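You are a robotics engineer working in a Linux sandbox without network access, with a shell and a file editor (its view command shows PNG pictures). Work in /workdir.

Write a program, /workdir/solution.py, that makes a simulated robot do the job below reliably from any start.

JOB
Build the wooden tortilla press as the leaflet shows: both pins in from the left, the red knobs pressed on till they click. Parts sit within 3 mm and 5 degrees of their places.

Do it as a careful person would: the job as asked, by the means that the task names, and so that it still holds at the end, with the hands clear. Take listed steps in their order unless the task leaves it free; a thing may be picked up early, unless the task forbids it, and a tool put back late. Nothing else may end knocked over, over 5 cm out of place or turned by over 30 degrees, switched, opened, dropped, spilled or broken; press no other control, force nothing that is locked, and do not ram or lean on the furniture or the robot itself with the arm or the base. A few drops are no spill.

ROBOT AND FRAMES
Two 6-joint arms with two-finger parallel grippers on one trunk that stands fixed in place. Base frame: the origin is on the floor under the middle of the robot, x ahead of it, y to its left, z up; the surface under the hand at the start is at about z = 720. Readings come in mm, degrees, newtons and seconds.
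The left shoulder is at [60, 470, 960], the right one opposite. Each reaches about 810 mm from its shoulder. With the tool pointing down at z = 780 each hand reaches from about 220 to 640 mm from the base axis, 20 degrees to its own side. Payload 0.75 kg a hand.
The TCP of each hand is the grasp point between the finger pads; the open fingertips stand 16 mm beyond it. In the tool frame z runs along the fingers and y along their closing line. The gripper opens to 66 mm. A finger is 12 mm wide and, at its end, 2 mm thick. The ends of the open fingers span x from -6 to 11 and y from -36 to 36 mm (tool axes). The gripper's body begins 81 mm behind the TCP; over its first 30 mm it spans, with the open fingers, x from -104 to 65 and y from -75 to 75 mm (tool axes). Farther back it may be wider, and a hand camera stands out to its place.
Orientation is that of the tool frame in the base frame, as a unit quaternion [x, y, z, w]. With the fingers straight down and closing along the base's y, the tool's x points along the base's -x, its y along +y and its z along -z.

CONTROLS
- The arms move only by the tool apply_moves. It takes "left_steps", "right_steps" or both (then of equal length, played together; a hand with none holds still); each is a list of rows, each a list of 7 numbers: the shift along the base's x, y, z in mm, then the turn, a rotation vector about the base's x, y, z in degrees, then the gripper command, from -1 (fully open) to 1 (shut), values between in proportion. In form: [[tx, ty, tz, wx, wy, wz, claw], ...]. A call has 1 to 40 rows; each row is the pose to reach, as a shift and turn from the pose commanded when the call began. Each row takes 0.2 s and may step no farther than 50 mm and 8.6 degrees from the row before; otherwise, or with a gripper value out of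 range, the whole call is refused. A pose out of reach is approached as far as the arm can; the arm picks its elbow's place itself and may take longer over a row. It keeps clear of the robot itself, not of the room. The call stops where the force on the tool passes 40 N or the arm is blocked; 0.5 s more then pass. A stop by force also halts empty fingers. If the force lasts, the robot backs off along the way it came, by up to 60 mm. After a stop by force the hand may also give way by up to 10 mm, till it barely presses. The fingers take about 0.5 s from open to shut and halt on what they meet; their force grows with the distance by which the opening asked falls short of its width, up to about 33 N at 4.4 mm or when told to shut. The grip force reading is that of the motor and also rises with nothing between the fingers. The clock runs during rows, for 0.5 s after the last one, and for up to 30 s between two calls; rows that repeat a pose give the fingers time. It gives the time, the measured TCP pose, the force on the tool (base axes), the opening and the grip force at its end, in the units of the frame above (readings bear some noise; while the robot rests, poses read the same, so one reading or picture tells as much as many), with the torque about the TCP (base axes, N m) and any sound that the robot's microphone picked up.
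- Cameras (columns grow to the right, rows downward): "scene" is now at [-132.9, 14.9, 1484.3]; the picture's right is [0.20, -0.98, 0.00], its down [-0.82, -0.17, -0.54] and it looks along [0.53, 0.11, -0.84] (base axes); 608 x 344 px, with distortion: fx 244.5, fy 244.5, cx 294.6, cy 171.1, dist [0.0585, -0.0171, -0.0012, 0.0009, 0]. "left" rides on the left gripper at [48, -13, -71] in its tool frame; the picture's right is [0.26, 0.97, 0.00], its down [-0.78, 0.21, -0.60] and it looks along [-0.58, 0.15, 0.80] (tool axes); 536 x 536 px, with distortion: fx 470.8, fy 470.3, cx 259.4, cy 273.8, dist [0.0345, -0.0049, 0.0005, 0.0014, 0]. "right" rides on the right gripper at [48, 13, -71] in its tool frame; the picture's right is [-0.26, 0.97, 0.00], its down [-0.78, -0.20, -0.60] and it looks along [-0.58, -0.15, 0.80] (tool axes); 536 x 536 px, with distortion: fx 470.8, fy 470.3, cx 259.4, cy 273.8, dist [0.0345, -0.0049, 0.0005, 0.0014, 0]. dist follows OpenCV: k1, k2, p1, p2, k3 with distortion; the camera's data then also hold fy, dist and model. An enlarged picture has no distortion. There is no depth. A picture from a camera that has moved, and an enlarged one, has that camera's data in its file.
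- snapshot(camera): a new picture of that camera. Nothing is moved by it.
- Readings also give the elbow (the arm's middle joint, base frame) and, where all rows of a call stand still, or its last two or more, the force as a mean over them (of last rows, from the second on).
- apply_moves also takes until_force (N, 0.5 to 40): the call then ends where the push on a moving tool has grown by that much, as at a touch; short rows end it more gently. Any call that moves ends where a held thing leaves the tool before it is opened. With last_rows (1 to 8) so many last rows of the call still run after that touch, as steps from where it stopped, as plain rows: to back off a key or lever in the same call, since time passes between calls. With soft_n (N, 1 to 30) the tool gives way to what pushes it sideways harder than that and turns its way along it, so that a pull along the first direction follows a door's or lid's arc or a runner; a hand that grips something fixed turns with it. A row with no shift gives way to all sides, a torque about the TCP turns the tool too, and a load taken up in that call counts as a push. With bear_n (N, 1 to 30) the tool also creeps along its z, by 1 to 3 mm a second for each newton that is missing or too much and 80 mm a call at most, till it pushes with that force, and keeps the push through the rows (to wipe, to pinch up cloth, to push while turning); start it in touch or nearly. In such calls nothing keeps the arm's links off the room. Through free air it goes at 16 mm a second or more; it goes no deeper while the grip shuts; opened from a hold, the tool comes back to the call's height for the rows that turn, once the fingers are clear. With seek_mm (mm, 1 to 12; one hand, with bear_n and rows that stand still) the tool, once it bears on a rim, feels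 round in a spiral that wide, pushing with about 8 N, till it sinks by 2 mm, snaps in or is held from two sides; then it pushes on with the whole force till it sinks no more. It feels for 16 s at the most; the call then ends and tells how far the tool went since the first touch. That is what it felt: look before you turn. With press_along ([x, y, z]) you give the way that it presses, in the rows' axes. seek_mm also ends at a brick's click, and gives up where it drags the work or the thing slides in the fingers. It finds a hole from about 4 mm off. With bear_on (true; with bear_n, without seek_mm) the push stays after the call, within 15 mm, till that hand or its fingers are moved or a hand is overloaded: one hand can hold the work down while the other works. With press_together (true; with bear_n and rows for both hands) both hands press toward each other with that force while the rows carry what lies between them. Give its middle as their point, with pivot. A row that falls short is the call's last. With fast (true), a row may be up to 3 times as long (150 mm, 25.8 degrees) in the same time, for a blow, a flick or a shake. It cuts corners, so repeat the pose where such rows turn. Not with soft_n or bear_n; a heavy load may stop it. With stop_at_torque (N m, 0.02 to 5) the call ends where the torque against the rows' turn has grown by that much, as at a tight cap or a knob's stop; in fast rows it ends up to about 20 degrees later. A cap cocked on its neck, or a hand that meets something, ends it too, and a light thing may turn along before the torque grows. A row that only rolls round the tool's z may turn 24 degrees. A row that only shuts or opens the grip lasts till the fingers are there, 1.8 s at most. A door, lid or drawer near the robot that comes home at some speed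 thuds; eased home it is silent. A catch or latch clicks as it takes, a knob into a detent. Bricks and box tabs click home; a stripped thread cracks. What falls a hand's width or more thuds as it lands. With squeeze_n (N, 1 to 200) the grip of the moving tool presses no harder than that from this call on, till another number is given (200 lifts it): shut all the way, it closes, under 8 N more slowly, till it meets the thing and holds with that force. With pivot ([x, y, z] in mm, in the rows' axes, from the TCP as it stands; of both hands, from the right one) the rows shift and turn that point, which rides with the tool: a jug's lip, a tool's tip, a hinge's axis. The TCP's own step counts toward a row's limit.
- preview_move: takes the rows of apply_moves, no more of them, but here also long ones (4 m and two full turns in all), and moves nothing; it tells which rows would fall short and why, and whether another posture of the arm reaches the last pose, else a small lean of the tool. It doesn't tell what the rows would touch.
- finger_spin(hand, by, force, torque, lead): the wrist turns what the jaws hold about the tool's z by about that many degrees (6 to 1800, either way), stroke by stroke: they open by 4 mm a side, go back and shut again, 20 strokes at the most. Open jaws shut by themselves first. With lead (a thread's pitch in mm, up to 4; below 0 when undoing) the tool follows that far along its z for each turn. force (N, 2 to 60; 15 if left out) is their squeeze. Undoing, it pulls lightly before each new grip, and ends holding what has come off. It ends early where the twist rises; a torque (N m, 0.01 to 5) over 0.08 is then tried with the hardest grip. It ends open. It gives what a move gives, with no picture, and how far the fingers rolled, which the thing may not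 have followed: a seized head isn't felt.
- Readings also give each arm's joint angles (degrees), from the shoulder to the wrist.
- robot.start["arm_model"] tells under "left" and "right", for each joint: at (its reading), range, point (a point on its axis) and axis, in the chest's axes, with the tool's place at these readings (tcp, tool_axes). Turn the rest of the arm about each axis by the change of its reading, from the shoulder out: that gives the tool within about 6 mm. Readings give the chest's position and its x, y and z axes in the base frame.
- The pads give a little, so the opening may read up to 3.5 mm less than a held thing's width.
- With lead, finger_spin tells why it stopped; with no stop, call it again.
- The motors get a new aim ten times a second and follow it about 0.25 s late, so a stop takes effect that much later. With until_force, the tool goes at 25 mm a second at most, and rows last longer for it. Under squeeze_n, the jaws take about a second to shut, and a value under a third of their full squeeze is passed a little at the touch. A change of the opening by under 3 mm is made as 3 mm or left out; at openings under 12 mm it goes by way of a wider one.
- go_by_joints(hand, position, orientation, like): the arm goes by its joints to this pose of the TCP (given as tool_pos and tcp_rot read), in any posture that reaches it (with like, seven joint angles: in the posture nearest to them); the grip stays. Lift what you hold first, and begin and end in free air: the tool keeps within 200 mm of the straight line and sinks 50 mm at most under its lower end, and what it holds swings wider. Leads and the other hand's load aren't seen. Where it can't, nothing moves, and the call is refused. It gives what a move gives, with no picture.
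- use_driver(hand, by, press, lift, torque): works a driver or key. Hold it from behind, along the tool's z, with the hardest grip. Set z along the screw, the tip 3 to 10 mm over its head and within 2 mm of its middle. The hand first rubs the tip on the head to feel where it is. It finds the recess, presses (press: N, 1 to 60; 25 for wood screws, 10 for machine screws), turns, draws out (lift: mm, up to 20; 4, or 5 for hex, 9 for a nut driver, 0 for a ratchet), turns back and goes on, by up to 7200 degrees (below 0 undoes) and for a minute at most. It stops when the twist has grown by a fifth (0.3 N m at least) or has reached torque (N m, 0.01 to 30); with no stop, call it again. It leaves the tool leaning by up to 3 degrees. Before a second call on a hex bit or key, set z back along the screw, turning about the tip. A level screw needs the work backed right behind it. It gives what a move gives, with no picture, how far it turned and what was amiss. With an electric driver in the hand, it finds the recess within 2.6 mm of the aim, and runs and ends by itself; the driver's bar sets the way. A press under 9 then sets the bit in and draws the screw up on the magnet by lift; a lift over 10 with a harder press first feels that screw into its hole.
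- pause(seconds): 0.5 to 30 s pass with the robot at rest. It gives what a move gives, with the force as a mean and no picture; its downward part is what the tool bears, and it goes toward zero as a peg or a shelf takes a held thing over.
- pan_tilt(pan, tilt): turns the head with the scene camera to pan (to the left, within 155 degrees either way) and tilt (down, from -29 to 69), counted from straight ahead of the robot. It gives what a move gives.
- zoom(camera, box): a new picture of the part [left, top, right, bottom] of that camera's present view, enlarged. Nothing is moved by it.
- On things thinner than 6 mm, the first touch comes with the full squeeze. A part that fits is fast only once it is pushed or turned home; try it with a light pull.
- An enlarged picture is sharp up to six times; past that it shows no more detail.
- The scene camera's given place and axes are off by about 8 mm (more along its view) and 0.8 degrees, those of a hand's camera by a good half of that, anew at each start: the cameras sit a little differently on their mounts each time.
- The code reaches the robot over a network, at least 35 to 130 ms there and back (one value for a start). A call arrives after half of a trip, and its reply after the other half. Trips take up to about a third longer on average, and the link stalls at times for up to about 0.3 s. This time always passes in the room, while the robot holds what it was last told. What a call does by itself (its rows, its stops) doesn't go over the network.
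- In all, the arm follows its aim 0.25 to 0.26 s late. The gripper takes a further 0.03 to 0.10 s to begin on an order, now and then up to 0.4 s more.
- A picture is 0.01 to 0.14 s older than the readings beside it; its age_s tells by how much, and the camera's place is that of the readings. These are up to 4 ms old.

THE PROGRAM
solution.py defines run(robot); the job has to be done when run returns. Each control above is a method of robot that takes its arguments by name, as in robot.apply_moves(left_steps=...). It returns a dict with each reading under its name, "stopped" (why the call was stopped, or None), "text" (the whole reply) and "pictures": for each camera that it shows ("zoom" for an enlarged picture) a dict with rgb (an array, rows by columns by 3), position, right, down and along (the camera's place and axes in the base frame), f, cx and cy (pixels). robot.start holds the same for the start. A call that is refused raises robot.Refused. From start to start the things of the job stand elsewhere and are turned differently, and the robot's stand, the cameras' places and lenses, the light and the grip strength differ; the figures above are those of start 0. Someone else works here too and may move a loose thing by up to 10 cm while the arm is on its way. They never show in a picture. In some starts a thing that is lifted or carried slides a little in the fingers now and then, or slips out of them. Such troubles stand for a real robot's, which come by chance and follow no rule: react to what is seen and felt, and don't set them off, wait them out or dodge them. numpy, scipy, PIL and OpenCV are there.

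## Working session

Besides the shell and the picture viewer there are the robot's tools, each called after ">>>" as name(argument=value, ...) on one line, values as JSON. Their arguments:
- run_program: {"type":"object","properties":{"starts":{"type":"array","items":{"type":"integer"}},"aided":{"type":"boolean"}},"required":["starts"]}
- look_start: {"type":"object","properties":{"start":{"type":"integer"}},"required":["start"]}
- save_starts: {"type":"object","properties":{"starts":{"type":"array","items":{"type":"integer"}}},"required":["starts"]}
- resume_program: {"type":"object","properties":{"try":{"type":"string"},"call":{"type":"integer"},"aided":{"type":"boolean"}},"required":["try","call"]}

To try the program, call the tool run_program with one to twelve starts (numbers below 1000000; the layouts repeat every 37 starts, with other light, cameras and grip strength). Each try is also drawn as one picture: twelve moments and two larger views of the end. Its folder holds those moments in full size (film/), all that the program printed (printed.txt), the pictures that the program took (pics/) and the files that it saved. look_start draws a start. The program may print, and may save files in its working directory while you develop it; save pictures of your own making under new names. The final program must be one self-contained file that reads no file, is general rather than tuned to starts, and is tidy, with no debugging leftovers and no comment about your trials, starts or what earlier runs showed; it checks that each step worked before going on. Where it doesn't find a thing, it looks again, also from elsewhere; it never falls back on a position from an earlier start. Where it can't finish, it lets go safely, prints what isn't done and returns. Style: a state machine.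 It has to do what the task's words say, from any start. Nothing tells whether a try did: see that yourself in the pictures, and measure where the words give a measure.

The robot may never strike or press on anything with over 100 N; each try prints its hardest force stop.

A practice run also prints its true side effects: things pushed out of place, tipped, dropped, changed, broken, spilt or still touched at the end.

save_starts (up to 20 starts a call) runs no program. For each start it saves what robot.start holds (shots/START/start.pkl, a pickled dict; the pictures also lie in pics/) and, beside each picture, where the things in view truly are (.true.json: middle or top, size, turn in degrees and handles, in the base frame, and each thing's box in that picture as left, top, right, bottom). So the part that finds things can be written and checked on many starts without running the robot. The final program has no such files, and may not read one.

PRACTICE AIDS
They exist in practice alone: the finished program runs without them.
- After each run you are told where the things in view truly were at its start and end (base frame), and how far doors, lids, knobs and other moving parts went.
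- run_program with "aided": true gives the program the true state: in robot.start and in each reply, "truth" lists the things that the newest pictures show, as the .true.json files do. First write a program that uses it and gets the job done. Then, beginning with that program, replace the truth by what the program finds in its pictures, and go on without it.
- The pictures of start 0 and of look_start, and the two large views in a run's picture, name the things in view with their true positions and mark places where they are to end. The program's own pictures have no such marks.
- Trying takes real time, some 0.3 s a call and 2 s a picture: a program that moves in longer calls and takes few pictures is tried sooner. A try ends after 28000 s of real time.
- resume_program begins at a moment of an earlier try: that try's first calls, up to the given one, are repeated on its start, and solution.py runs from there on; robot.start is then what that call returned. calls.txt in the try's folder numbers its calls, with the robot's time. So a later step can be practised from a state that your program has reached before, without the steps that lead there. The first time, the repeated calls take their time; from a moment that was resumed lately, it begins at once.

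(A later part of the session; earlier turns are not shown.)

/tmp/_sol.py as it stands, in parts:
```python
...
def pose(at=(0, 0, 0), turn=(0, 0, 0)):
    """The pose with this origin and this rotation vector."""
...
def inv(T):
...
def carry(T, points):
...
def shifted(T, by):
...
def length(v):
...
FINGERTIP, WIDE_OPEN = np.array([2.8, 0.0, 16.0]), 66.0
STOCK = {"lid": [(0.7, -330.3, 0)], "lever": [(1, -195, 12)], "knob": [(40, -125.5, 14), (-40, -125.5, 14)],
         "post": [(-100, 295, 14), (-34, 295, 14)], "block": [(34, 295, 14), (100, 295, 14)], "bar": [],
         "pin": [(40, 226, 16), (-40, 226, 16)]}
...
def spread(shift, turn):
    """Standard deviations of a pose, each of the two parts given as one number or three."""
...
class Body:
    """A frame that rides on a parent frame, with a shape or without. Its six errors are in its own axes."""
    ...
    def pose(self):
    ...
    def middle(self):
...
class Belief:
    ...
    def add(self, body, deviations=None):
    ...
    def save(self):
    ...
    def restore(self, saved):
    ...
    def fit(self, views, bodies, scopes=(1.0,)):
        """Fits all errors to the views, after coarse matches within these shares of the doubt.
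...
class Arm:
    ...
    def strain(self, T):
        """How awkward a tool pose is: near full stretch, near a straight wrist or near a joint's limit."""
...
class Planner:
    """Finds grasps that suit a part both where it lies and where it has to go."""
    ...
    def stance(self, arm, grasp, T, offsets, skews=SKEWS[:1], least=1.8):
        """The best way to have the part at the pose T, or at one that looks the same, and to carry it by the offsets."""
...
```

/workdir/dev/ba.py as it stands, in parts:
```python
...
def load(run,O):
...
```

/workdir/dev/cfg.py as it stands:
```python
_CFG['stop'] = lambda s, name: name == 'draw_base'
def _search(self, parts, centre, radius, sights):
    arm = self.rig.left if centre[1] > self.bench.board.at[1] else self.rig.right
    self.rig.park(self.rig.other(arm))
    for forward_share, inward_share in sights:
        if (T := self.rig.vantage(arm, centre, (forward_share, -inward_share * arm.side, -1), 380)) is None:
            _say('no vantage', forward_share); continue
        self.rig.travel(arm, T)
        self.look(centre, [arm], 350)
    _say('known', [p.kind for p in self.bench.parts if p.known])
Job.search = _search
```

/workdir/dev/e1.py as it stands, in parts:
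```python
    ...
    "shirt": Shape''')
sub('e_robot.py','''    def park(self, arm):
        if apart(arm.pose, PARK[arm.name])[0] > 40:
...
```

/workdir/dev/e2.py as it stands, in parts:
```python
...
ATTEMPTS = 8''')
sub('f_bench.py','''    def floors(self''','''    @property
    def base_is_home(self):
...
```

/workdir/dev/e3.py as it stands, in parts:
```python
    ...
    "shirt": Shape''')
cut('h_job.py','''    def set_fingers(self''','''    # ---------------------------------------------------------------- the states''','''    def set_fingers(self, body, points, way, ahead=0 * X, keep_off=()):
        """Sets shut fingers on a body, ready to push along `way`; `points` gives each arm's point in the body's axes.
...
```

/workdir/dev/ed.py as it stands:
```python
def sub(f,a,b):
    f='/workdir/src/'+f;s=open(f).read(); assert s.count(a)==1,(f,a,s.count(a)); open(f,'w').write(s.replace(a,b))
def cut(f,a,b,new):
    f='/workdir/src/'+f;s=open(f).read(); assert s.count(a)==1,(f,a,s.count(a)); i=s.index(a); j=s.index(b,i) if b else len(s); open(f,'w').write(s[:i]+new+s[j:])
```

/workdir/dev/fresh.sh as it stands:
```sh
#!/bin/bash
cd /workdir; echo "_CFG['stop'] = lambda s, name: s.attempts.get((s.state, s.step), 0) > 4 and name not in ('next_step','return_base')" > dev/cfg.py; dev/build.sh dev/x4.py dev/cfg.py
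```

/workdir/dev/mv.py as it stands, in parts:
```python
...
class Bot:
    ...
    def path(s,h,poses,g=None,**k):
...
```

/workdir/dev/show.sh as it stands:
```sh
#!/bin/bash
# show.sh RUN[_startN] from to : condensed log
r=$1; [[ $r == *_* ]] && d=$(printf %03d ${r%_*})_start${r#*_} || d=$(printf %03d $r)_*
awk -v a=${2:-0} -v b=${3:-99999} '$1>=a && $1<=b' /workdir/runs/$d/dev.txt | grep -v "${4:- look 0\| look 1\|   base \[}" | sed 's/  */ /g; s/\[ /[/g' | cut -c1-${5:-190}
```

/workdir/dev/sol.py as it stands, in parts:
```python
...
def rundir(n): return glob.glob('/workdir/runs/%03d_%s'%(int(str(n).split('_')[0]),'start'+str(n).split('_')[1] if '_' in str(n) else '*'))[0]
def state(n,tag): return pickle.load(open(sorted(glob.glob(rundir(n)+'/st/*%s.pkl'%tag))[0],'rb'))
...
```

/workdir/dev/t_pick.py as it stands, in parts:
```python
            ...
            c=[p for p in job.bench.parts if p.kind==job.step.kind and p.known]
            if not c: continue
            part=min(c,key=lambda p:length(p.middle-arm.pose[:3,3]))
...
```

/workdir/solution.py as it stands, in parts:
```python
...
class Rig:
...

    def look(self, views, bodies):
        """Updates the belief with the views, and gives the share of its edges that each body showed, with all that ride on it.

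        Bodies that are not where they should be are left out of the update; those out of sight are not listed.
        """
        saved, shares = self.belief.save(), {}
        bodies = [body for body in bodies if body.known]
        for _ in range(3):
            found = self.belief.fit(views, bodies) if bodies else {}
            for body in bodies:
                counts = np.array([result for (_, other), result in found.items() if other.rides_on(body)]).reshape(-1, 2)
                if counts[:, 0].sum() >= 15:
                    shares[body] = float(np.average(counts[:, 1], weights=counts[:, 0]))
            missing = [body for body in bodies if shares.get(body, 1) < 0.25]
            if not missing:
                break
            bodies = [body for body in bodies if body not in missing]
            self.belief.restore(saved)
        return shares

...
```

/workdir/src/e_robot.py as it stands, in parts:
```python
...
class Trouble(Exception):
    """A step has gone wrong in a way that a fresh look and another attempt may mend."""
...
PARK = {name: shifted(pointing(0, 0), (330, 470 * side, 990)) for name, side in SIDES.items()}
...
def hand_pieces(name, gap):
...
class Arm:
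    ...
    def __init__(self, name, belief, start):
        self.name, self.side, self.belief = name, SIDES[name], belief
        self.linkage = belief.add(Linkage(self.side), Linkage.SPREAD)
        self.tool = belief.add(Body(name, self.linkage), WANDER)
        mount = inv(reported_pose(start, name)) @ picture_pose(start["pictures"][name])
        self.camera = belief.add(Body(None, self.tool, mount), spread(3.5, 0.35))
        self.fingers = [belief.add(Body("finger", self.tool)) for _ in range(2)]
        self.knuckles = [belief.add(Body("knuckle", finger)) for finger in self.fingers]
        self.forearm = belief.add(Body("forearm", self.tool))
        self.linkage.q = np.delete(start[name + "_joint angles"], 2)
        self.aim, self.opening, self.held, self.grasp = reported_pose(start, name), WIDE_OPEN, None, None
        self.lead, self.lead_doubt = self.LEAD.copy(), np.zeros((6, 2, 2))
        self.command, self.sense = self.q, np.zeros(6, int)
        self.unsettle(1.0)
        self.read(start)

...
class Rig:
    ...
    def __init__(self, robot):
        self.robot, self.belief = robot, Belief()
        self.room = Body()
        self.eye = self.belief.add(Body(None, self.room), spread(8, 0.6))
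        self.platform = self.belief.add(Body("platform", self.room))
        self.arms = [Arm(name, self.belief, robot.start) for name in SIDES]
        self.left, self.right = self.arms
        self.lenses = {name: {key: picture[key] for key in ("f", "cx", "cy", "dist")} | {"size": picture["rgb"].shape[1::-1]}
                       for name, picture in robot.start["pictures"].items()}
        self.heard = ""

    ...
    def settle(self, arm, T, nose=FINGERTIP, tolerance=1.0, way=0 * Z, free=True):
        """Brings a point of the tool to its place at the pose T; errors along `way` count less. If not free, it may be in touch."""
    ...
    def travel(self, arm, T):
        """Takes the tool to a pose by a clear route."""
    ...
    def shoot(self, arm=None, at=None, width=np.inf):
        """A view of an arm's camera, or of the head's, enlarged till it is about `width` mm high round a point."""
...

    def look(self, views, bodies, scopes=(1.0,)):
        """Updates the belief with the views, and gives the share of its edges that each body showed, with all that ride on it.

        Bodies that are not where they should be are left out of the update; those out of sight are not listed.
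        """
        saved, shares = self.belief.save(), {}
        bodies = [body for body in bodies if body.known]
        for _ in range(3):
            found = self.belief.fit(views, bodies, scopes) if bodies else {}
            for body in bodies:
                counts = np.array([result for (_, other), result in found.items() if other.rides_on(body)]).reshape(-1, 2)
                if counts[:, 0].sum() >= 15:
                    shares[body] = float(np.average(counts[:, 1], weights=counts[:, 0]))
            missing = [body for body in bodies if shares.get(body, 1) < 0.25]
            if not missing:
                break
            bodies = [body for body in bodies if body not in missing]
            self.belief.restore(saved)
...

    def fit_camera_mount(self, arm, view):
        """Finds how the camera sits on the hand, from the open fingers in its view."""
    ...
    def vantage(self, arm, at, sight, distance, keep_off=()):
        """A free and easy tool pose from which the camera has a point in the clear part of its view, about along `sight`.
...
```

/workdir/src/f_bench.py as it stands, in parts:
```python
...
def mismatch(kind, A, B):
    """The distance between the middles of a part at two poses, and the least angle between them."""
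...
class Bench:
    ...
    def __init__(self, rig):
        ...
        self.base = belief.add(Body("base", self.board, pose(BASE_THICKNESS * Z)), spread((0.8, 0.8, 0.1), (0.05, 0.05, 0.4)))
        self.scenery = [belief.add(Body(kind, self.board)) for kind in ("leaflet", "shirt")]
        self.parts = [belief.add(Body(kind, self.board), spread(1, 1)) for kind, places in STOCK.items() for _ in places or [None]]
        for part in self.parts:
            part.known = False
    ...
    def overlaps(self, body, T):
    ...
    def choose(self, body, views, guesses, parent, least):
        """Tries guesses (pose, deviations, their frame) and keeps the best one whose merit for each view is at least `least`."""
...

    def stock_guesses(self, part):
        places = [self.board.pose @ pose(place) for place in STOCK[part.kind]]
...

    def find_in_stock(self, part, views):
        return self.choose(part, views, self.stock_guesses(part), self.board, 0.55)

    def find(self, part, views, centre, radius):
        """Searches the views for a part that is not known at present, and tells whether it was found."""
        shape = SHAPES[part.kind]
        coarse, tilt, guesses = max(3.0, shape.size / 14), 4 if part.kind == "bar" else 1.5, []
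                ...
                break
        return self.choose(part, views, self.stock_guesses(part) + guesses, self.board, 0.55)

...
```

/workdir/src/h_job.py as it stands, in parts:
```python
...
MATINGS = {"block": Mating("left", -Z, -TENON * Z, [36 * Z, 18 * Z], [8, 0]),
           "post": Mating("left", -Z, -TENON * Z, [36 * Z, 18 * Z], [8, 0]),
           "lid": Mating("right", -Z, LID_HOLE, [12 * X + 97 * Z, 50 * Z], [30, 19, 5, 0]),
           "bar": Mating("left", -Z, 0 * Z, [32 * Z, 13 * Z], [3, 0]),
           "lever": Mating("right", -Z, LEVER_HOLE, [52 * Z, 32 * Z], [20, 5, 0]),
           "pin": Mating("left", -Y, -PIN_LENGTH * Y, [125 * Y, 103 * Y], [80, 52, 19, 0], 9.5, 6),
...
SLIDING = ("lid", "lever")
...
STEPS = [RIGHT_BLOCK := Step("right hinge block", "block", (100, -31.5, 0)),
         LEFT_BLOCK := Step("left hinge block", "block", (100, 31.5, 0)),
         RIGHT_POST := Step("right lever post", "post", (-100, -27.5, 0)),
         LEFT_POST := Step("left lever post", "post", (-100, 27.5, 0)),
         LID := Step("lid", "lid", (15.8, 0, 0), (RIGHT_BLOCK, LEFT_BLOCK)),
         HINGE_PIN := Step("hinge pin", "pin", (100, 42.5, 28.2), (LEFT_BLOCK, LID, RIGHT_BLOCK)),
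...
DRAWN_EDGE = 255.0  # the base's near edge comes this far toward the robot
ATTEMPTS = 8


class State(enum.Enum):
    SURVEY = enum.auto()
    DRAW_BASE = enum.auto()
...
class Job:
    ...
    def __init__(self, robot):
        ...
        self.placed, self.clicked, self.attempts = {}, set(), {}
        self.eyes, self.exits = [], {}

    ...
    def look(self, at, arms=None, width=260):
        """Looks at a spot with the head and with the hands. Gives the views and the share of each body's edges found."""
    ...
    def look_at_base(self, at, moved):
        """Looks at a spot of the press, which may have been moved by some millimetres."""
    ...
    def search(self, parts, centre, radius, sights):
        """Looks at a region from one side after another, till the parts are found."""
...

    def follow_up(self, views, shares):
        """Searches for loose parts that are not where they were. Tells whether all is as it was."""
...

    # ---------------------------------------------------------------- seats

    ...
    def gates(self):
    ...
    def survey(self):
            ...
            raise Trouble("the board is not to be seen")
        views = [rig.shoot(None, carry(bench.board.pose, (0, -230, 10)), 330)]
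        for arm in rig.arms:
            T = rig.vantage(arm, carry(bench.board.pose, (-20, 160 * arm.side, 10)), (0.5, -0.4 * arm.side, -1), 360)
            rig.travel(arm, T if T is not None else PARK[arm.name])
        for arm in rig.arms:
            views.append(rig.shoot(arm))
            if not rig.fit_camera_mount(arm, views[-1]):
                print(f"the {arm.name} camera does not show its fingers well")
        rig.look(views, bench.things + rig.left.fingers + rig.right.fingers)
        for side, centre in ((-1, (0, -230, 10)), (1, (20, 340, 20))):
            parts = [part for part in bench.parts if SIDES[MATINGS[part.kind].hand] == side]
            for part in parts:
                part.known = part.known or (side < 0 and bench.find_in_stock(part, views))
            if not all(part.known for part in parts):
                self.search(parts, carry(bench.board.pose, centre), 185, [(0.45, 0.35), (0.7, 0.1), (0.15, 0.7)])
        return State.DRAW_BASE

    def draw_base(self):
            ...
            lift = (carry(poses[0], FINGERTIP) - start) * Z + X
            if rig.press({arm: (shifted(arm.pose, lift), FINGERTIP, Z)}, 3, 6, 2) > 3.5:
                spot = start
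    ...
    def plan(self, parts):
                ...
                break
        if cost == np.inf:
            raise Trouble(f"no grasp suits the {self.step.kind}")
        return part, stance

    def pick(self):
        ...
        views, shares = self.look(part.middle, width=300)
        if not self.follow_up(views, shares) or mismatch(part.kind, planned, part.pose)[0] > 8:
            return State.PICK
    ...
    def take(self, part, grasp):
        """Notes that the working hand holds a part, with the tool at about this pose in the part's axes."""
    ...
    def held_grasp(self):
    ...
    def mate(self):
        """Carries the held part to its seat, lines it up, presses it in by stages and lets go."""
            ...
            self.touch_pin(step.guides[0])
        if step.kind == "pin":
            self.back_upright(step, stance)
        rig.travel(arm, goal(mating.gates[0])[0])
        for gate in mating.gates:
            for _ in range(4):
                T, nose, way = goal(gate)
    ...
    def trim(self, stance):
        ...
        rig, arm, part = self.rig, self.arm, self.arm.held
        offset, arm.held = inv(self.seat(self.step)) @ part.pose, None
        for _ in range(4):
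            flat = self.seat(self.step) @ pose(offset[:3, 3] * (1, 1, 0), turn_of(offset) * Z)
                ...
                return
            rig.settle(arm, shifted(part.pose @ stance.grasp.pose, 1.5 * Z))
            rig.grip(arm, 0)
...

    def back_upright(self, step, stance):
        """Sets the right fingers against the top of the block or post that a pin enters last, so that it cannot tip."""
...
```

```bash
cd /workdir/dev; python3 - <<'EOF'
from ed import *
cut('f_bench.py','    def stock_guesses','    def find(self','''    def find_in_stock(self, part, views):
        places = [self.board.pose @ pose(place) for place in STOCK[part.kind]]
        guesses = [(T, spread((0.8, 0.8, 0.3), (0.6, 0.6, 1.5)), T) for T in places if not self.overlaps(part, T)]
        return self.choose(part, views, guesses, self.board, 0.38)

''')
sub('f_bench.py','return self.choose(part, views, self.stock_guesses(part) + guesses, self.board, 0.55)','return self.choose(part, views, guesses, self.board, 0.68 if part.kind in ("block", "post", "bar", "lid") else 0.58)')
EOF
sed -i 's/if not c: continue/if not c or arm is None: continue/' t_pick.py; python3 t_pick.py; cd ..; dev/show.sh 26_3 595 640 'zzz' 200 | head -30
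```

```text
26_3 look0064_012.pkl block share 0.91 seen 1.47 m 0.99
26_3 look0099_019.pkl block share 0.92 seen 1.51 m 1.08
26_3 look0135_026.pkl post share 0.99 seen 1.91 m 1.11
26_3 look0466_092.pkl lever share 0.02 seen 1.25 m -0.92
26_3 look0469_093.pkl lever share 0.96 seen 1.23 m 1.00
26_3 look0559_109.pkl lever share 0.82 seen 0.98 m 1.03
17 look0075_016.pkl block share 0.85 seen 1.07 m 0.79
18 look0096_017.pkl block share 0.79 seen 1.01 m 0.77
18 look0224_046.pkl lid share 0.97 seen 0.73 m 1.23
19 look0420_016.pkl lever share 0.79 seen 1.22 m 0.78
20 look0473_009.pkl lever share 0.74 seen 1.11 m 0.76
20 look0512_017.pkl pin share 0.80 seen 1.66 m 0.61
20 look0548_027.pkl lever share 0.29 seen 1.00 m 0.12
20 look0594_036.pkl lever share 0.83 seen 0.97 m 1.00
 595 780 settle r 3 calls miss [0.3 1.2 0.1] ang 0.1 F [14.9 23.8 -3.9]
 599 785 press 4 calls r miss [-0.6 -0.6 -1. ] F [8.4 14.3 14.8]
 601 785 look 0601_115 board 0.91 base 0.89 lid 0.85 lever 0.95 bar 0.72 post 0.82 post 0.96 finger 0.84 finger 0.73 | l 0.0/0.0 r 0.7/0.2 cpu 0.4
 601 785 base [-165.1 -2.5 31.9] [-0.4 -6.8 -0. ] ends [[-281.0, -2.7, -10.0], [-42.7, -2.8, 18.2]]
 601 785 watch True nose [0.3 0.1 0.1] ang 0.7 sd [0.3 0.3 0.4 0.4 0.3 0.2] F [8.4 14.3 14.8] gap 23.2
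 602 787 grip r 38 -> 38.4
 604 787 look 0604_116 board 0.90 base 0.89 lid 0.84 lever 0.97 bar 0.60 post 0.90 post 0.88 finger 1.00 finger 0.74 | l 0.0/0.0 r 0.5/0.1 cpu 0.4
 604 787 base [-165.3 -2.9 32. ] [-0.5 -6.9 -0.1] ends [[-281.0, -2.9, -10.2], [-42.8, -3.3, 18.7]]
 607 790 look 0607_117 board 0.86 base 0.84 lid 0.87 lever 0.62 bar 0.71 post 0.84 post 0.91 finger 0.93 finger 0.86 | l 0.1/0.0 r 0.9/0.4 cpu 0.4
 607 790 base [-165.4 -3.1 32. ] [-0.4 -6.9 -0.3] ends [[-281.1, -2.9, -10.2], [-42.9, -3.9, 18.6]]
 607 790 released [1.2 -0.8 66. ] [0. -0. -0.3]
 607 790 ===== next_step lever 3 cpu 123
 607 790 placed lever [1.2 -0.8 66. ] [0. -0. -0.3] misfit [0.3 0.4 0.3]
 607 790 truth-belief base [-5.3 0. 1.5] bar [-5.6 -1.7 0.9] lever [-5.4 1.2 -0. ]
 607 790 ===== pick lever pin 1 cpu 123
 608 794 travel r [456.1 -119.4 978.6] miss 3.3 0.4 q [53. 17. 89. -38. 57. -76.]
 610 794 look 0610_118 board 0.87 base 0.83 lid 0.94 lever 0.50 knob 0.94 knob 0.94 bar 0.81 post 0.92 block 0.89 block 0.91 pin 0.87 finger 0.90 finger 0.87 | l 0.1/0.0 r 0.5/0.3 cpu 0.4
 611 798 travel r [544.2 -174.4 963.1] miss 1.6 0.4 q [31. 24. 75. -0. 58. -115.]
 613 798 look 0613_119 board 0.89 base 0.88 lid 0.97 lever 0.60 knob 0.88 knob 0.88 bar 0.93 post 0.91 block 0.99 block 0.89 pin 0.84 finger 0.95 finger 0.87 | l 0.0/0.0 r 0.7/0.1 cpu 0.4
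 613 798 ! plan no grasp suits the pin
 613 798 TROUBLE no grasp suits the pin
 613 798 ===== next_step lever pin 1 cpu 151
 613 798 placed lever [1.1 -0.2 65.9] [-0. -0. 0.1] misfit [0.3 0.5 0.1]
 613 798 truth-belief base [-4.8 -0.4 1.7] bar [-5.3 -1.8 1.1] lever [-5.2 0.3 0.3]
 613 798 ===== pick lever pin 2 cpu 151
 613 798 ! plan no grasp suits the pin
 613 798 TROUBLE no grasp suits the pin
 613 798 ===== next_step lever pin 2 cpu 179
 613 798 placed lever [1.1 -0.2 65.9] [-0. -0. 0.1] misfit [0.3 0.5 0.1]
 613 798 truth-belief base [-4.8 -0.4 1.7] bar [-5.3 -1.8 1.1] lever [-5.2 0.3 0.3]
```

```bash
cd /workdir/dev; cat > t_p2.py <<'EOF'
from sol import *
for tag in ('0607_pick','0613_pick'):
    job=state('26_3',tag)
    print([(p.kind,p.known,p.middle.round(),p.pose[:3,1].round(2)) for p in job.bench.parts if p.kind=='pin'])
EOF
python3 t_p2.py; cd ..; dev/show.sh 26_3 0 610 'zzz' 400 | grep -n "pin" | grep -v "watch" | cut -c1-220 | head -30
```

```text
[('pin', True, array([470.,  10., 799.]), array([ 0.01,  1.  , -0.01])), ('pin', False, array([540., -30., 726.]), array([-0.,  1., -0.]))]
[('pin', True, array([470.,  11., 798.]), array([ 0.  ,  1.  , -0.01])), ('pin', True, array([ 402., -135.,  726.]), array([-0.07,  1.  ,  0.06]))]
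12: 21 45 look 0021_005 board 0.94 base 0.99 knob 1.00 bar 0.94 post 0.93 post 0.98 block 0.96 block 0.93 pin 0.72 finger 0.97 finger 1.00 | l 1.2/0.3 r 0.7/0.1 cpu 0.6
51: 64 116 look 0064_012 board 0.94 bar 0.97 post 1.00 post 0.99 block 0.98 block 0.91 pin 0.78 finger 0.89 finger 0.91 | l 0.5/0.1 r 0.1/0.0 cpu 0.4
56: 72 126 look 0072_013 board 0.93 bar 0.97 post 1.00 post 0.99 block 0.97 block 0.96 pin 0.77 finger 0.62 finger 0.85 | l 0.3/0.1 r 0.1/0.0 cpu 0.4
61: 75 133 look 0075_014 board 0.90 base 0.99 lid 0.93 lever 0.84 knob 0.85 knob 0.89 block 0.94 pin 0.73 finger 0.58 finger 0.95 | l 0.6/0.3 r 0.2/0.0 cpu 0.5
65: 82 140 look 0082_015 board 0.92 base 1.00 lid 0.92 lever 0.86 knob 0.86 knob 0.88 block 0.93 pin 0.80 finger 0.59 finger 0.90 | l 0.2/0.1 r 0.0/0.0 cpu 0.5
71: 88 146 look 0088_016 board 0.93 base 1.00 lid 0.93 lever 0.91 knob 0.85 knob 0.87 block 0.89 pin 0.73 finger 0.59 finger 0.91 | l 0.2/0.1 r 0.0/0.0 cpu 0.5
76: 92 149 look 0092_017 board 0.93 base 1.00 lid 0.94 lever 0.90 knob 0.88 knob 0.82 block 0.93 pin 0.91 finger 0.61 finger 0.96 | l 0.3/0.0 r 0.0/0.0 cpu 0.5
80: 96 154 look 0096_018 board 0.93 base 0.97 lid 0.95 lever 0.89 knob 0.86 knob 0.90 block 0.94 pin 0.79 finger 0.89 finger 0.99 | l 0.2/0.1 r 0.0/0.0 cpu 0.5
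89: 99 161 look 0099_019 board 0.90 base 1.00 bar 0.94 post 0.90 post 0.98 block 0.92 pin 0.69 finger 0.84 finger 0.98 | l 0.5/0.2 r 0.1/0.0 cpu 0.4
94: 109 174 look 0109_020 board 0.91 base 1.00 bar 0.94 post 0.94 post 0.98 block 0.91 pin 0.71 finger 0.64 finger 0.95 | l 0.8/0.1 r 0.0/0.0 cpu 0.4
99: 112 178 look 0112_021 board 0.92 base 0.98 lid 0.97 lever 0.92 knob 0.91 knob 0.87 post 0.89 post 0.96 block 0.88 block 0.94 pin 0.44 finger 0.67 finger 0.96 | l 0.7/0.5 r 0.1/0.0 cpu 0.5
103: 118 184 look 0118_022 board 0.92 base 0.95 lid 1.00 lever 0.91 knob 0.84 knob 0.79 post 0.97 post 0.94 block 0.84 block 0.89 pin 0.48 finger 0.67 finger 0.99 | l 0.3/0.2 r 0.0/0.0 cpu 0.4
117: 132 197 look 0132_025 board 0.91 base 0.95 lid 0.96 lever 0.89 knob 0.79 knob 0.79 post 0.91 block 0.98 block 0.84 pin 0.28 finger 0.81 finger 0.96 | l 0.7/0.1 r 0.1/0.0 cpu 0.5
126: 135 206 look 0135_026 board 0.92 base 1.00 bar 0.73 post 0.99 post 0.93 block 1.00 pin 0.64 finger 0.80 finger 0.99 | l 0.7/0.2 r 0.1/0.0 cpu 0.4
131: 142 215 look 0142_027 board 0.89 base 1.00 bar 0.64 post 0.93 post 0.93 block 1.00 pin 0.70 finger 0.34 finger 0.81 | l 0.4/0.1 r 0.0/0.0 cpu 0.5
164: 164 243 look 0164_033 board 0.89 base 0.98 bar 0.82 post 0.97 block 1.00 pin 0.66 finger 0.85 finger 0.94 | l 0.2/0.3 r 0.1/0.0 cpu 0.5
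169: 171 252 look 0171_034 board 0.89 base 0.91 bar 0.84 post 0.95 block 1.00 pin 0.80 finger 0.39 finger 0.86 | l 0.5/0.4 r 0.1/0.0 cpu 0.4
213: 208 302 look 0208_042 board 0.86 lid 0.96 lever 0.90 knob 0.72 pin 0.78 finger 0.94 finger 0.72 | l 0.5/0.0 r 2.5/0.2 cpu 0.4
217: 211 304 look 0211_043 board 0.84 lid 0.91 lever 0.72 pin 0.76 finger 0.95 finger 0.69 | l 0.6/0.0 r 2.0/1.2 cpu 0.4
225: 223 318 look 0223_044 board 0.83 base 0.63 lid 0.55 lever 0.90 block 0.77 block 0.48 pin 0.75 finger 0.97 finger 0.74 | l 0.2/0.0 r 0.8/0.3 cpu 0.3
226: 223 318 look 0223_045 board 0.83 base 0.59 lid 0.55 lever 0.92 block 0.69 block 0.49 pin 0.75 | l 0.2/0.0 r 0.8/0.0 cpu 0.2
227: 223 318 look 0223_046 board 0.83 base 0.73 lid 0.56 lever 0.90 block 0.52 pin 0.75 | l 0.1/0.0 r 1.8/1.0 cpu 0.2
228: 223 318 look 0223_047 board 0.84 base 0.19 lid 0.55 lever 0.89 post 0.15 block 0.06 pin 0.75 | l 0.3/0.0 r 0.9/0.1 cpu 0.3
234: 230 325 look 0230_048 board 0.87 base 0.94 lid 0.94 lever 0.95 block 1.00 block 0.87 pin 0.80 finger 0.95 finger 0.73 | l 0.6/0.0 r 1.1/0.4 cpu 0.3
241: 242 339 look 0242_049 board 0.88 base 0.82 lid 0.69 lever 1.00 block 0.76 pin 0.75 finger 0.94 finger 0.72 | l 0.2/0.0 r 0.4/0.1 cpu 0.3
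246: 250 347 look 0250_050 board 0.85 base 0.74 lid 0.67 lever 0.80 block 0.70 pin 0.77 finger 0.92 finger 0.69 | l 0.2/0.0 r 0.8/0.5 cpu 0.3
247: 250 347 look 0250_051 board 0.85 base 0.71 lid 0.66 lever 0.81 block 0.67 pin 0.77 | l 0.2/0.0 r 0.7/0.5 cpu 0.2
248: 250 347 look 0250_052 board 0.75 base 0.45 lid 0.68 lever 0.82 post 0.60 block 0.57 block 0.39 pin 0.77 | l 0.1/0.0 r 0.6/0.4 cpu 0.2
249: 250 347 look 0250_053 board 0.70 base 0.32 lid 0.65 lever 0.80 post 0.03 post 0.38 block 0.20 block 0.31 pin 0.77 | l 0.2/0.0 r 0.8/0.4 cpu 0.5
254: 259 363 look 0259_054 board 0.85 base 0.86 lid 0.75 lever 0.82 block 0.70 pin 0.75 finger 0.90 finger 0.70 | l 0.0/0.0 r 0.6/0.3 cpu 0.4
```

```bash
cd /workdir; dev/show.sh 26_3 202 296 'look 0\|base \[' 170 | cut -c2- | head -60; ls runs/026_start3/ov | sed -n 44,62p | tr '\n' ' '; python3 mont.py /tmp/a.jpg 1 0.9 runs/026_start3/ov/0223_044.jpg runs/026_start3/ov/0242_049.jpg runs/026_start3/ov/0259_054.jpg
```

```text
202 295 ===== mate lid 1 cpu 53
204 295 watch True nose [136.8 -334.3 -33.9] ang 6.9 sd [0.5 0.4 0.8 0.2 0.2 0.1] F [0.1 -0.5 -13.1] gap 39.8
205 301 travel r [376. 9.4 883.3] miss 3.4 0.3 q [62. 41. 60. -17. 72. 68.]
206 302 settle r 1 calls miss [1.9 -0. 4.3] ang 0.5 F [-4. -4.6 -12. ]
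208 302 watch True nose [10. 0.9 90.9] ang 0.7 sd [1. 0.5 1.1 0.3 0.4 0.2] F [-4. -4.6 -12. ] gap 39.8
209 304 settle r 1 calls miss [0.5 -0.4 1.2] ang 0.4 F [3.1 4.3 3.2]
211 304 watch True nose [-2.7 -0.8 45.7] ang 1.8 sd [1. 0.3 0.5 0.2 0.2 0.1] F [3.1 4.3 3.2] gap 39.8
214 309 settle r 3 calls miss [0.3 -0.2 0.6] ang 0.6 F [12.9 24.6 -8.5]
215 310 press 1 calls r miss [0.2 0.7 1.4] F [-12.5 -22.9 -2.5]
217 312 press 2 calls r miss [0.5 -0.5 0.6] F [-7.7 -11. 2.8]
219 315 press 2 calls r miss [1.4 -0.2 1.2] F [-6.8 -9.4 2.4]
221 318 press 2 calls r miss [2.2 -0.1 3.3] F [-12.4 -20.9 0.7]
223 318 watch True nose [4.8 -0. 33.3] ang 3.5 sd [2.6 0.8 1. 0.7 0.7 1. ] F [-12.4 -20.9 0.7] gap 39.8
226 323 settle r 3 calls miss [-0.1 -0.5 -0.4] ang 0.6 F [8.1 15.2 -2.7]
227 324 press 1 calls r miss [-0.4 0.9 0.9] F [-11. -17.9 -1.8]
228 325 press 1 calls r miss [0.6 0.6 0.4] F [-11.5 -22.7 -2.6]
230 325 watch True nose [-2.1 -1.1 30.6] ang 6.4 sd [2.1 0.9 0.8 0.7 0.6 0.8] F [-11.5 -22.7 -2.6] gap 39.8
233 330 settle r 3 calls miss [0.5 0.5 1.3] ang 0.3 F [3.5 7.2 1.8]
235 332 press 2 calls r miss [0.3 -0.2 0.3] F [-9.3 -14.9 1.8]
238 336 press 3 calls r miss [0.2 -1.6 -2.8] F [-4.3 -4. 8.9]
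240 339 press 2 calls r miss [0.3 -1.8 -6.7] F [-5.5 -6.9 8.1]
242 339 watch True nose [0.6 1.6 16.7] ang 3.1 sd [2. 0.9 0.9 0.7 0.6 0.8] F [-5.5 -6.9 8.1] gap 39.8
246 344 press 3 calls r miss [1.1 0.7 -0.6] F [-8.3 -12.9 5.3]
248 347 press 2 calls r miss [1. -1.5 -5.7] F [-16.6 -23.8 6.8]
250 347 watch True nose [-0.9 1.7 15.2] ang 2.6 sd [0.7 0.6 0.7 0.3 0.4 0.2] F [-16.6 -23.8 6.8] gap 39.8
255 360 press 3 calls r miss [1.4 -1.5 -2.2] F [-14.3 -19.8 4.2]
257 363 press 2 calls r miss [1.2 -2.4 -5.2] F [-7.1 -8.4 7.8]
259 363 watch True nose [-0.3 2.6 16.5] ang 3.4 sd [0.9 0.5 0.7 0.3 0.4 0.3] F [-7.1 -8.4 7.8] gap 39.8
263 375 press 2 calls r miss [0.2 0.1 -0.3] F [-14.8 -23.2 0.7]
265 375 watch True nose [-1.7 0.4 10.5] ang 3.1 sd [0.8 0.5 0.6 0.3 0.3 0.3] F [-14.8 -23.2 0.7] gap 39.8
268 379 settle r 3 calls miss [-0.6 0.6 -0.7] ang 0.5 F [-7.1 -11.6 -2.2]
271 382 press 3 calls r miss [-0.4 -0. -0. ] F [-15.6 -21.5 3. ]
273 382 watch True nose [-0.5 -0.1 1. ] ang 0.7 sd [0.8 0.5 0.6 0.3 0.3 0.3] F [-15.6 -21.5 3. ] gap 39.8
274 384 grip r 54 -> 53.8
279 390 settle r 3 calls miss [-0. 0.4 0.4] ang 0.6 F [-10.8 -19. 3. ]
280 391 grip r 0 -> 39.8
283 395 settle r 3 calls miss [1. -0.8 0.2] ang 0.2 F [-4.3 -5.3 -3.2]
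284 396 grip r 54 -> 53.8
289 399 released [15.4 0.1 1.3] [0. -0.1 0. ]
289 399 ===== next_step lid 1 cpu 61
289 399 placed lid [15.4 0.1 1.3] [0. -0.1 0. ] misfit [-0.4 0.3 0.1]
289 399 ===== pick hinge pin 1 cpu 61
291 403 travel r [413.8 -110.5 962.9] miss 2.0 0.5 q [42. 24. 72. 8. 78. 14.]
294 409 travel r [497.3 -211.4 930.7] miss 3.4 0.4 q [15. 38. 64. 39. 92. -16.]
296 409 plan pin [575. 195. 742.5] left cost 1.2+1.9 z [0.18, -0.52, -0.84] open 36 tip [0. 7.2 -1.3]
0223_044.jpg 0223_045.jpg 0223_046.jpg 0223_047.jpg 0230_048.jpg 0242_049.jpg 0250_050.jpg 0250_051.jpg 0250_052.jpg 0250_053.jpg 0259_054.jpg 0265_055.jpg 0273_056.jpg 0276_057.jpg 0286_058.jpg 0289_059.jpg 0290_060.jpg 0293_061.jpg 0296_062.jpg 
```

View /tmp/a.jpg

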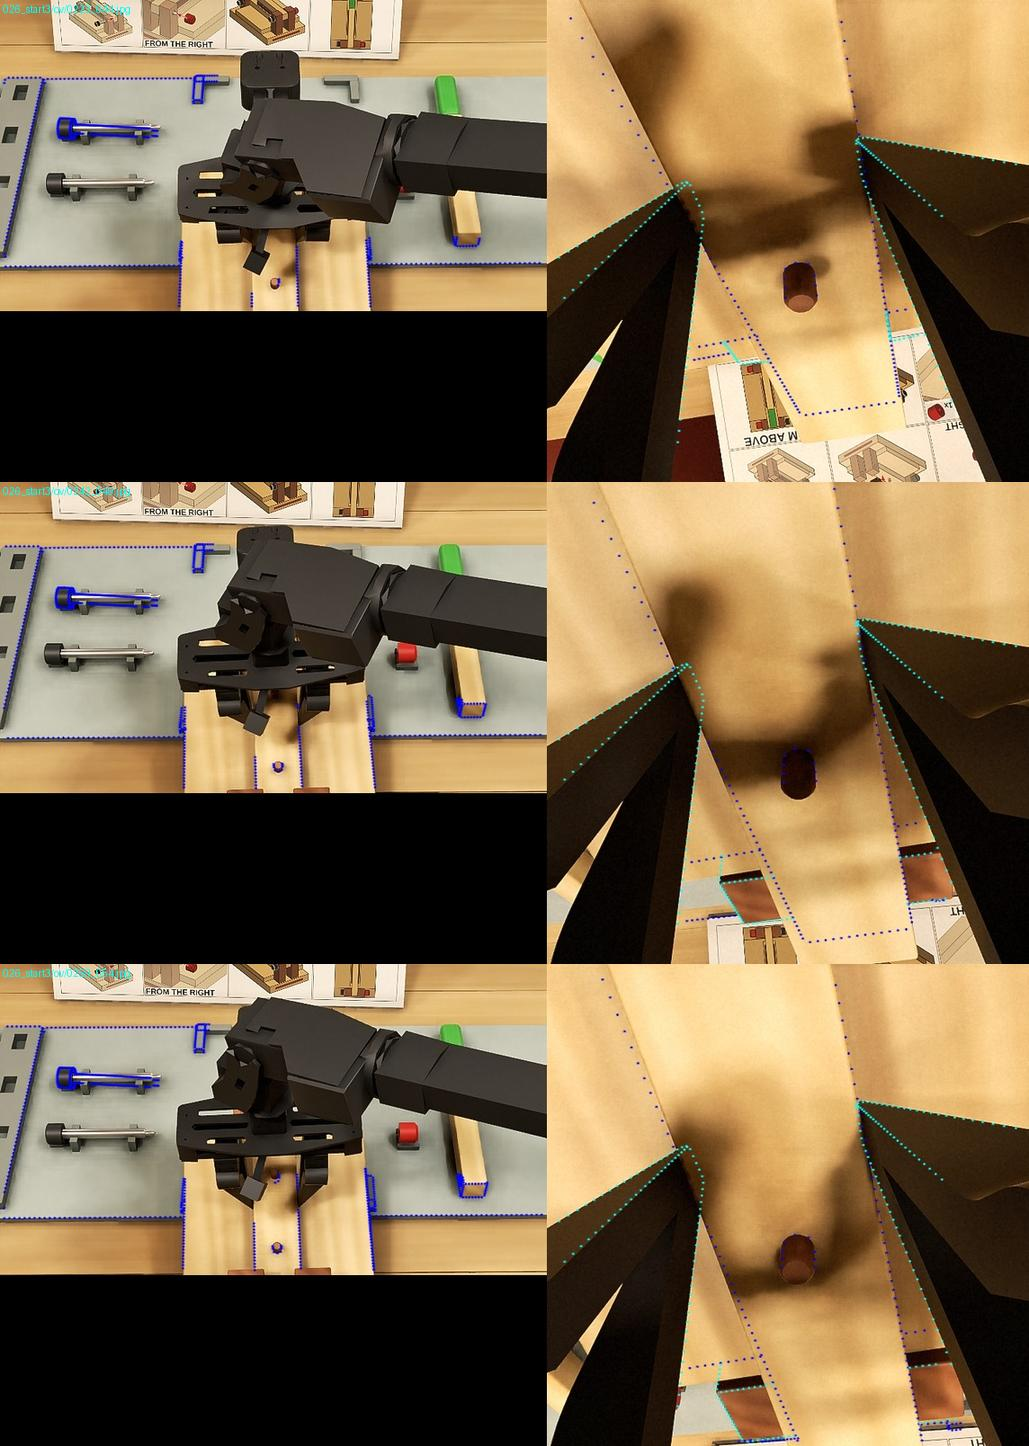

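```bash
cd /workdir/dev; python3 - <<'EOF'
from ed import *
# parts start at their stock places, which is where they are looked for first
sub('f_bench.py','''        self.scenery = [belief.add(Body(kind, self.board)) for kind in ("leaflet", "shirt")]
        self.parts = [belief.add(Body(kind, self.board), spread(1, 1)) for kind, places in STOCK.items() for _ in places or [None]]
''','''        for kind in ("leaflet", "shirt"):
            belief.add(Body(kind, self.board))
        self.parts = [belief.add(Body(kind, self.board, pose(place)), spread(1, 1))
                      for kind, places in STOCK.items() for place in places or [(0, 400, 0)]]
''')
sub('e_robot.py','self.platform = self.belief.add(Body("platform", self.room))','self.belief.add(Body("platform", self.room))')
sub('f_bench.py','''    def find_in_stock(self''','''    def find_again(self, part, views):
        """Searches the views for a part that is not quite where it was."""
        before, part.known = part.pose, False
        return (self.choose(part, views, [(before, spread(3, 3), pose(part.middle))], part.parent, 0.55)
                or self.find_in_stock(part, views) or self.find(part, views, part.middle, 125))

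    def find_in_stock(self''')
cut('h_job.py','    def follow_up','    # ---------------------------------------------------------------- seats','''    def follow_up(self, views, shares, wanted):
        """Searches for loose parts that are not where they were. Tells whether all is as it was."""
        same = True
        for part in self.bench.parts:
            amiss = shares.get(part, 0) < 0.65 if part is wanted else shares.get(part, 1) < 0.25
            if amiss and part.root is self.rig.room and part not in self.placed.values():
                before = part.pose
                distance, angle = mismatch(part.kind, before, part.pose) if self.bench.find_again(part, views) else (np.inf, 0)
                same = same and distance < 4 and angle < 5
        return same

    def locate(self):
        """The parts that could serve the present step.

        A part that has gone missing is searched for where it was, so that no hand runs into it; if the step needs it, all over.
        """
        parts = [part for part in self.bench.parts if part.kind == self.step.kind and part not in self.placed.values()]
        mating, seat, board = MATINGS[self.step.kind], self.seat(self.step), self.bench.board.pose
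        for part in self.bench.parts:
            if not part.known and part in parts and mismatch(part.kind, part.pose, seat)[0] < length(mating.gates[0]) + 30:
                views, _ = self.look_at_base(seat[:3, 3], 1)
                guesses = [(seat @ pose(-depth * mating.way), spread(3, 3), seat) for depth in range(0, int(length(mating.gates[-1])), 8)]
                self.bench.choose(part, views, guesses, self.base, 0.45)
            if part.known:
                self.missed.discard(part)
            elif part in parts or part not in self.missed:
                self.missed.add(part)
                self.search([part], np.r_[part.middle[:2], board[2, 3] + 10], 170, SIGHTS)
        for centre in carry(board, REGIONS):
            if not any(part.known for part in parts):
                self.search(parts[:1], centre, 170, SIGHTS[:2])
        near = [part for part in parts if part.known and mismatch(part.kind, part.pose, seat)[0] < 30]
        return near or [part for part in parts if part.known]

''')
sub('h_job.py','''ATTEMPTS = 8
''','''ATTEMPTS = 8
# Where on the table, in the board's axes, a missing part is searched for, and how far forward and inward the camera looks.
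REGIONS = [(20, 330, 10), (0, -220, 10), (-200, 170, 0), (-200, -170, 0), (-60, 0, 20), (-190, 400, 0), (-190, -400, 0)]
SIGHTS = [(0.45, 0.35), (0.15, 0.7), (0.7, 0.1)]
''')
sub('h_job.py','self.eyes, self.exits = [], {}','self.eyes, self.exits, self.missed = [], {}, set()')
sub('h_job.py','185, [(0.45, 0.35), (0.7, 0.1), (0.15, 0.7)])','185, SIGHTS)')
sub('h_job.py','if not self.follow_up(views, shares) or','if not self.follow_up(views, shares, part) or')
cut('h_job.py','        views = [rig.shoot(None, carry(bench.board.pose, (0, -230','        for side, centre in ((-1','''        views = [rig.shoot(None, carry(bench.board.pose, (0, -230, 10)), 330)]
        for arm in rig.arms:
            sight = (0.5 - 0.15 * (attempt % 3), -(0.4 - 0.2 * (attempt % 2)) * arm.side, -1)
            T = rig.vantage(arm, carry(bench.board.pose, (-20, (160 - 10 * attempt) * arm.side, 10)), sight, 360)
            rig.travel(arm, T if T is not None else PARK[arm.name])
        for arm in rig.arms:
            views.append(rig.shoot(arm))
            arm.sighted = arm.sighted or rig.fit_camera_mount(arm, views[-1])
            if not arm.sighted:
                raise Trouble(f"the {arm.name} camera does not show its fingers well")
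        saved = self.belief.save()
        found = self.belief.fit(views, bench.things + rig.left.fingers + rig.right.fingers, (1.3, 0.5, 0.2))
        if min(found.get((view, self.base), (0, 0))[1] for view in views[1:]) < 0.8:
            self.belief.restore(saved)
            raise Trouble("the hands' pictures do not match the board")
''')
sub('e_robot.py','''        self.fingers = [belief''','''        self.sighted = False
        self.fingers = [belief''')
sub('e_robot.py','def look(self, views, bodies, scopes=(1.0,)):','def look(self, views, bodies):')
sub('e_robot.py','self.belief.fit(views, bodies, scopes) if bodies','self.belief.fit(views, bodies) if bodies')
sub('h_job.py','FINGERTIP, Z)}, 3, 6, 2) > 3.5','FINGERTIP, Z)}, 3, 10, 2) > 3.5')
sub('h_job.py','''        if cost == np.inf:
            raise Trouble''','''        if cost == np.inf:
            for part in parts:
                part.known = False
            raise Trouble''')
sub('h_job.py','''        if step.kind == "pin":
            self.back_upright(step, stance)
''','''        if step.kind == "pin":
            self.back_upright(step, stance)
        if step.kind in SLIDING:
            self.post_watcher(stance)
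''')
sub('h_job.py','''    def back_upright''','''    def post_watcher(self, stance):
        """The working hand hides the lid or lever as it goes in, so the other hand's camera watches from the side."""
        arm, other, part = self.arm, self.rig.other(self.arm), self.arm.held
        pieces = [*hand_pieces(arm.name, stance.opening), (part.kind, part.local)]
        swept = [(kind, shifted(stance.tool, gate) @ T) for gate in (0 * Z, *self.gates()) for kind, T in pieces]
        spot = carry(self.seat(self.step), 0.6 * MATINGS[part.kind].nose + 12 * Z)
        if other.held:
            return
        other.opening = WIDE_OPEN
        for distance in (270, 330, 400):
            if (T := self.rig.vantage(other, spot, (0.1, -other.side, -0.6), distance, swept)) is not None:
                self.rig.travel(other, T)
                self.eyes = [arm, other]
                return

    def back_upright''')
sub('h_job.py','rig.settle(arm, shifted(part.pose @ stance.grasp.pose, 1.5 * Z))','rig.settle(arm, shifted(part.pose @ grasp, 1.5 * Z))')
sub('h_job.py','''        offset, arm.held = inv(self.seat(self.step)) @ part.pose, None
''','''        offset, grasp, arm.held = inv(self.seat(self.step)) @ part.pose, inv(part.local), None
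''')
EOF
grep -n "mismatch(part.kind, before, part.pose) if" ../src/h_job.py
```

```text
185:                distance, angle = mismatch(part.kind, before, part.pose) if self.bench.find_again(part, views) else (np.inf, 0)
```

```bash
cd /workdir/dev; grep -c post_watcher ../src/h_job.py; cat > t_watch.py <<'EOF'
from sol import *
import glob
for run,tag in (('26_3','0202_mate'),('26_3',None),('18',None),('20',None)):
    fs=[f for f in sorted(glob.glob(rundir(run)+'/st/state*mate.pkl'))]
    for f in fs:
        job=pickle.load(open(f,'rb'))
        if job.step.kind not in SLIDING or (tag and tag not in f): continue
        job.step=[s for s in STEPS if s.name==job.step.name][0]
        arm=job.arm;part=arm.held
        st=Planner(job.rig,job.bench,part).stance(arm,job.held_grasp(),job.seat(job.step),job.gates(),least=0.2)
        if st is None: print('none');continue
        job.take(part,inv(job.seat(job.step))@st.tool)
        got=[]
        job.rig.travel=lambda a,T:got.append((a,T))
        t=time.time();job.post_watcher(st)
        for a,T in got:
            c=T@a.camera.local;print(run,os.path.basename(f),part.kind,'cam',c[:3,3].round(),'along',c[:3,2].round(2),'strain %.1f'%a.strain(T),'nose',carry(job.seat(job.step),MATINGS[part.kind].nose).round(),'%.1fs'%(time.time()-t))
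        if not got: print(run,f,'no vantage')
EOF
python3 t_watch.py; cd ..; dev/fresh.sh
```

```text
2
26_3 state0202_mate.pkl lid cam [422. 228. 956.] along [ 0.18 -0.84 -0.51] strain 0.2 nose [471.  11. 799.] 0.1s
26_3 state0202_mate.pkl lid cam [422. 228. 956.] along [ 0.18 -0.84 -0.51] strain 0.2 nose [471.  11. 799.] 0.1s
26_3 state0478_mate.pkl lever cam [291. 225. 991.] along [ 0.17 -0.84 -0.51] strain 0.2 nose [267.   8. 814.] 0.1s
26_3 state0520_mate.pkl lever cam [291. 226. 990.] along [ 0.17 -0.84 -0.51] strain 0.2 nose [268.   8. 814.] 0.1s
26_3 state0567_mate.pkl lever cam [292. 225. 990.] along [ 0.17 -0.84 -0.51] strain 0.2 nose [268.   8. 814.] 0.1s
18 state0197_mate.pkl lid cam [427. 228. 951.] along [ 0.18 -0.84 -0.51] strain 0.2 nose [477.  11. 794.] 0.1s
18 state0232_mate.pkl lid cam [427. 227. 950.] along [ 0.18 -0.84 -0.51] strain 0.2 nose [477.  10. 794.] 0.1s
20 state0430_mate.pkl lever cam [296. 222. 986.] along [ 0.18 -0.84 -0.51] strain 0.2 nose [273.   3. 811.] 0.1s
20 state0483_mate.pkl lever cam [296. 222. 986.] along [ 0.18 -0.84 -0.51] strain 0.2 nose [272.   3. 812.] 0.1s
20 /workdir/runs/020_start1/st/state0557_mate.pkl no vantage
20 /workdir/runs/020_start1/st/state0600_mate.pkl no vantage
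2504 solution.py
```

>>> run_program(starts=[5,10], aided=true)

```text
start 5: the program ran to its end; ended at 763 s after 417 calls; force stops 0; side effects: none; picture: runs/028_start5/film.png
truly, at the start (base frame, mm): hinge block middle [724.0, 368.0, 731.0], turned 38.0 degrees; hinge block middle [569.0, 255.0, 758.0], turned -90.0 degrees; lever post middle [501.0, 255.0, 776.0], turned -90.0 degrees; lever post middle [435.0, 255.0, 776.0], turned -90.0 degrees; press lid middle [535.0, -370.0, 753.0], turned -90.0 degrees; pressure bar middle [506.0, 409.0, 732.0], turned -82.0 degrees; press lever middle [536.0, -235.0, 741.0], turned -90.0 degrees; steel pin middle [575.0, 144.0, 745.0], turned -1.0 degrees; steel pin middle [495.0, 144.0, 745.0], turned -1.0 degrees; red knob middle [575.0, -176.0, 743.0], turned -90.0 degrees; red knob middle [495.0, -175.0, 743.0], turned -90.0 degrees; press base middle [535.0, -40.0, 743.0], turned -90.0 degrees; tortilla press board middle [535.0, -40.0, 733.0], turned -90.0 degrees
truly, at the end (base frame, mm): hinge block middle [470.0, -9.0, 788.0], turned -92.0 degrees; hinge block middle [468.0, -72.0, 787.0], turned -92.0 degrees; lever post middle [268.0, -61.0, 783.0], turned -92.0 degrees; lever post middle [182.0, 18.0, 735.0], turned 123.0 degrees; press lid middle [536.0, -370.0, 753.0], turned -90.0 degrees; pressure bar middle [506.0, 410.0, 732.0], turned -82.0 degrees; press lever middle [536.0, -235.0, 741.0], turned -90.0 degrees; steel pin middle [575.0, 144.0, 745.0], turned 180.0 degrees; steel pin middle [495.0, 144.0, 745.0], turned 180.0 degrees; red knob middle [575.0, -176.0, 743.0], turned -90.0 degrees; red knob middle [495.0, -175.0, 743.0], turned -90.0 degrees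; yellow t-shirt middle [535.0, -582.0, 758.0], its own corners (two of the hem, then the upper outer ends) [[537.0, -655.0, 721.0], [527.0, -594.0, 721.0], [621.0, -527.0, 721.0], [455.0, -636.0, 721.0]], the middle of its top edge [537.0, -502.0, 732.0], 18% lying open
mate (right lever post): the post does not go in
mate (right lever post): the post is not where it was let go
pick (left lever post): no grasp suits the post
pick (left lever post): no post is to be found
pick (left lever post): no post is to be found

start 10: the program ran to its end; ended at 149 s after 105 calls; force stops 1, the hardest at 40 N; side effects: none; picture: runs/028_start10/film.png
truly, at the start (base frame, mm): hinge block middle [713.0, 319.0, 758.0], turned 78.0 degrees; hinge block middle [619.0, 255.0, 758.0], turned -90.0 degrees; lever post middle [551.0, 255.0, 776.0], turned -90.0 degrees; lever post middle [485.0, 255.0, 776.0], turned -90.0 degrees; press lid middle [585.0, -370.0, 753.0], turned -90.0 degrees; pressure bar middle [647.0, 382.0, 736.0], turned 14.0 degrees; press lever middle [586.0, -235.0, 741.0], turned -90.0 degrees; steel pin middle [625.0, 144.0, 745.0], turned -2.0 degrees; steel pin middle [545.0, 144.0, 745.0], turned -2.0 degrees; red knob middle [625.0, -176.0, 743.0], turned -94.0 degrees; red knob middle [545.0, -176.0, 743.0], turned -93.0 degrees; press base middle [585.0, -40.0, 743.0], turned -90.0 degrees; tortilla press board middle [585.0, -40.0, 733.0], turned -90.0 degrees
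truly, at the end (base frame, mm): hinge block middle [713.0, 319.0, 758.0], turned 78.0 degrees; hinge block middle [619.0, 255.0, 758.0], turned -90.0 degrees; lever post middle [551.0, 255.0, 776.0], turned -90.0 degrees; lever post middle [485.0, 255.0, 776.0], turned -90.0 degrees; press lid middle [585.0, -370.0, 753.0], turned -90.0 degrees; pressure bar middle [647.0, 382.0, 736.0], turned 14.0 degrees; press lever middle [586.0, -235.0, 741.0], turned -90.0 degrees; steel pin middle [625.0, 144.0, 745.0], turned 0.0 degrees; steel pin middle [545.0, 144.0, 745.0], turned 0.0 degrees; red knob middle [625.0, -175.0, 743.0], turned -90.0 degrees; red knob middle [545.0, -175.0, 743.0], turned -90.0 degrees; press base middle [585.0, -40.0, 743.0], turned -90.0 degrees; tortilla press board middle [585.0, -40.0, 733.0], turned -90.0 degrees; tortilla press leaflet middle [851.0, -44.0, 853.0], turned -88.0 degrees
```

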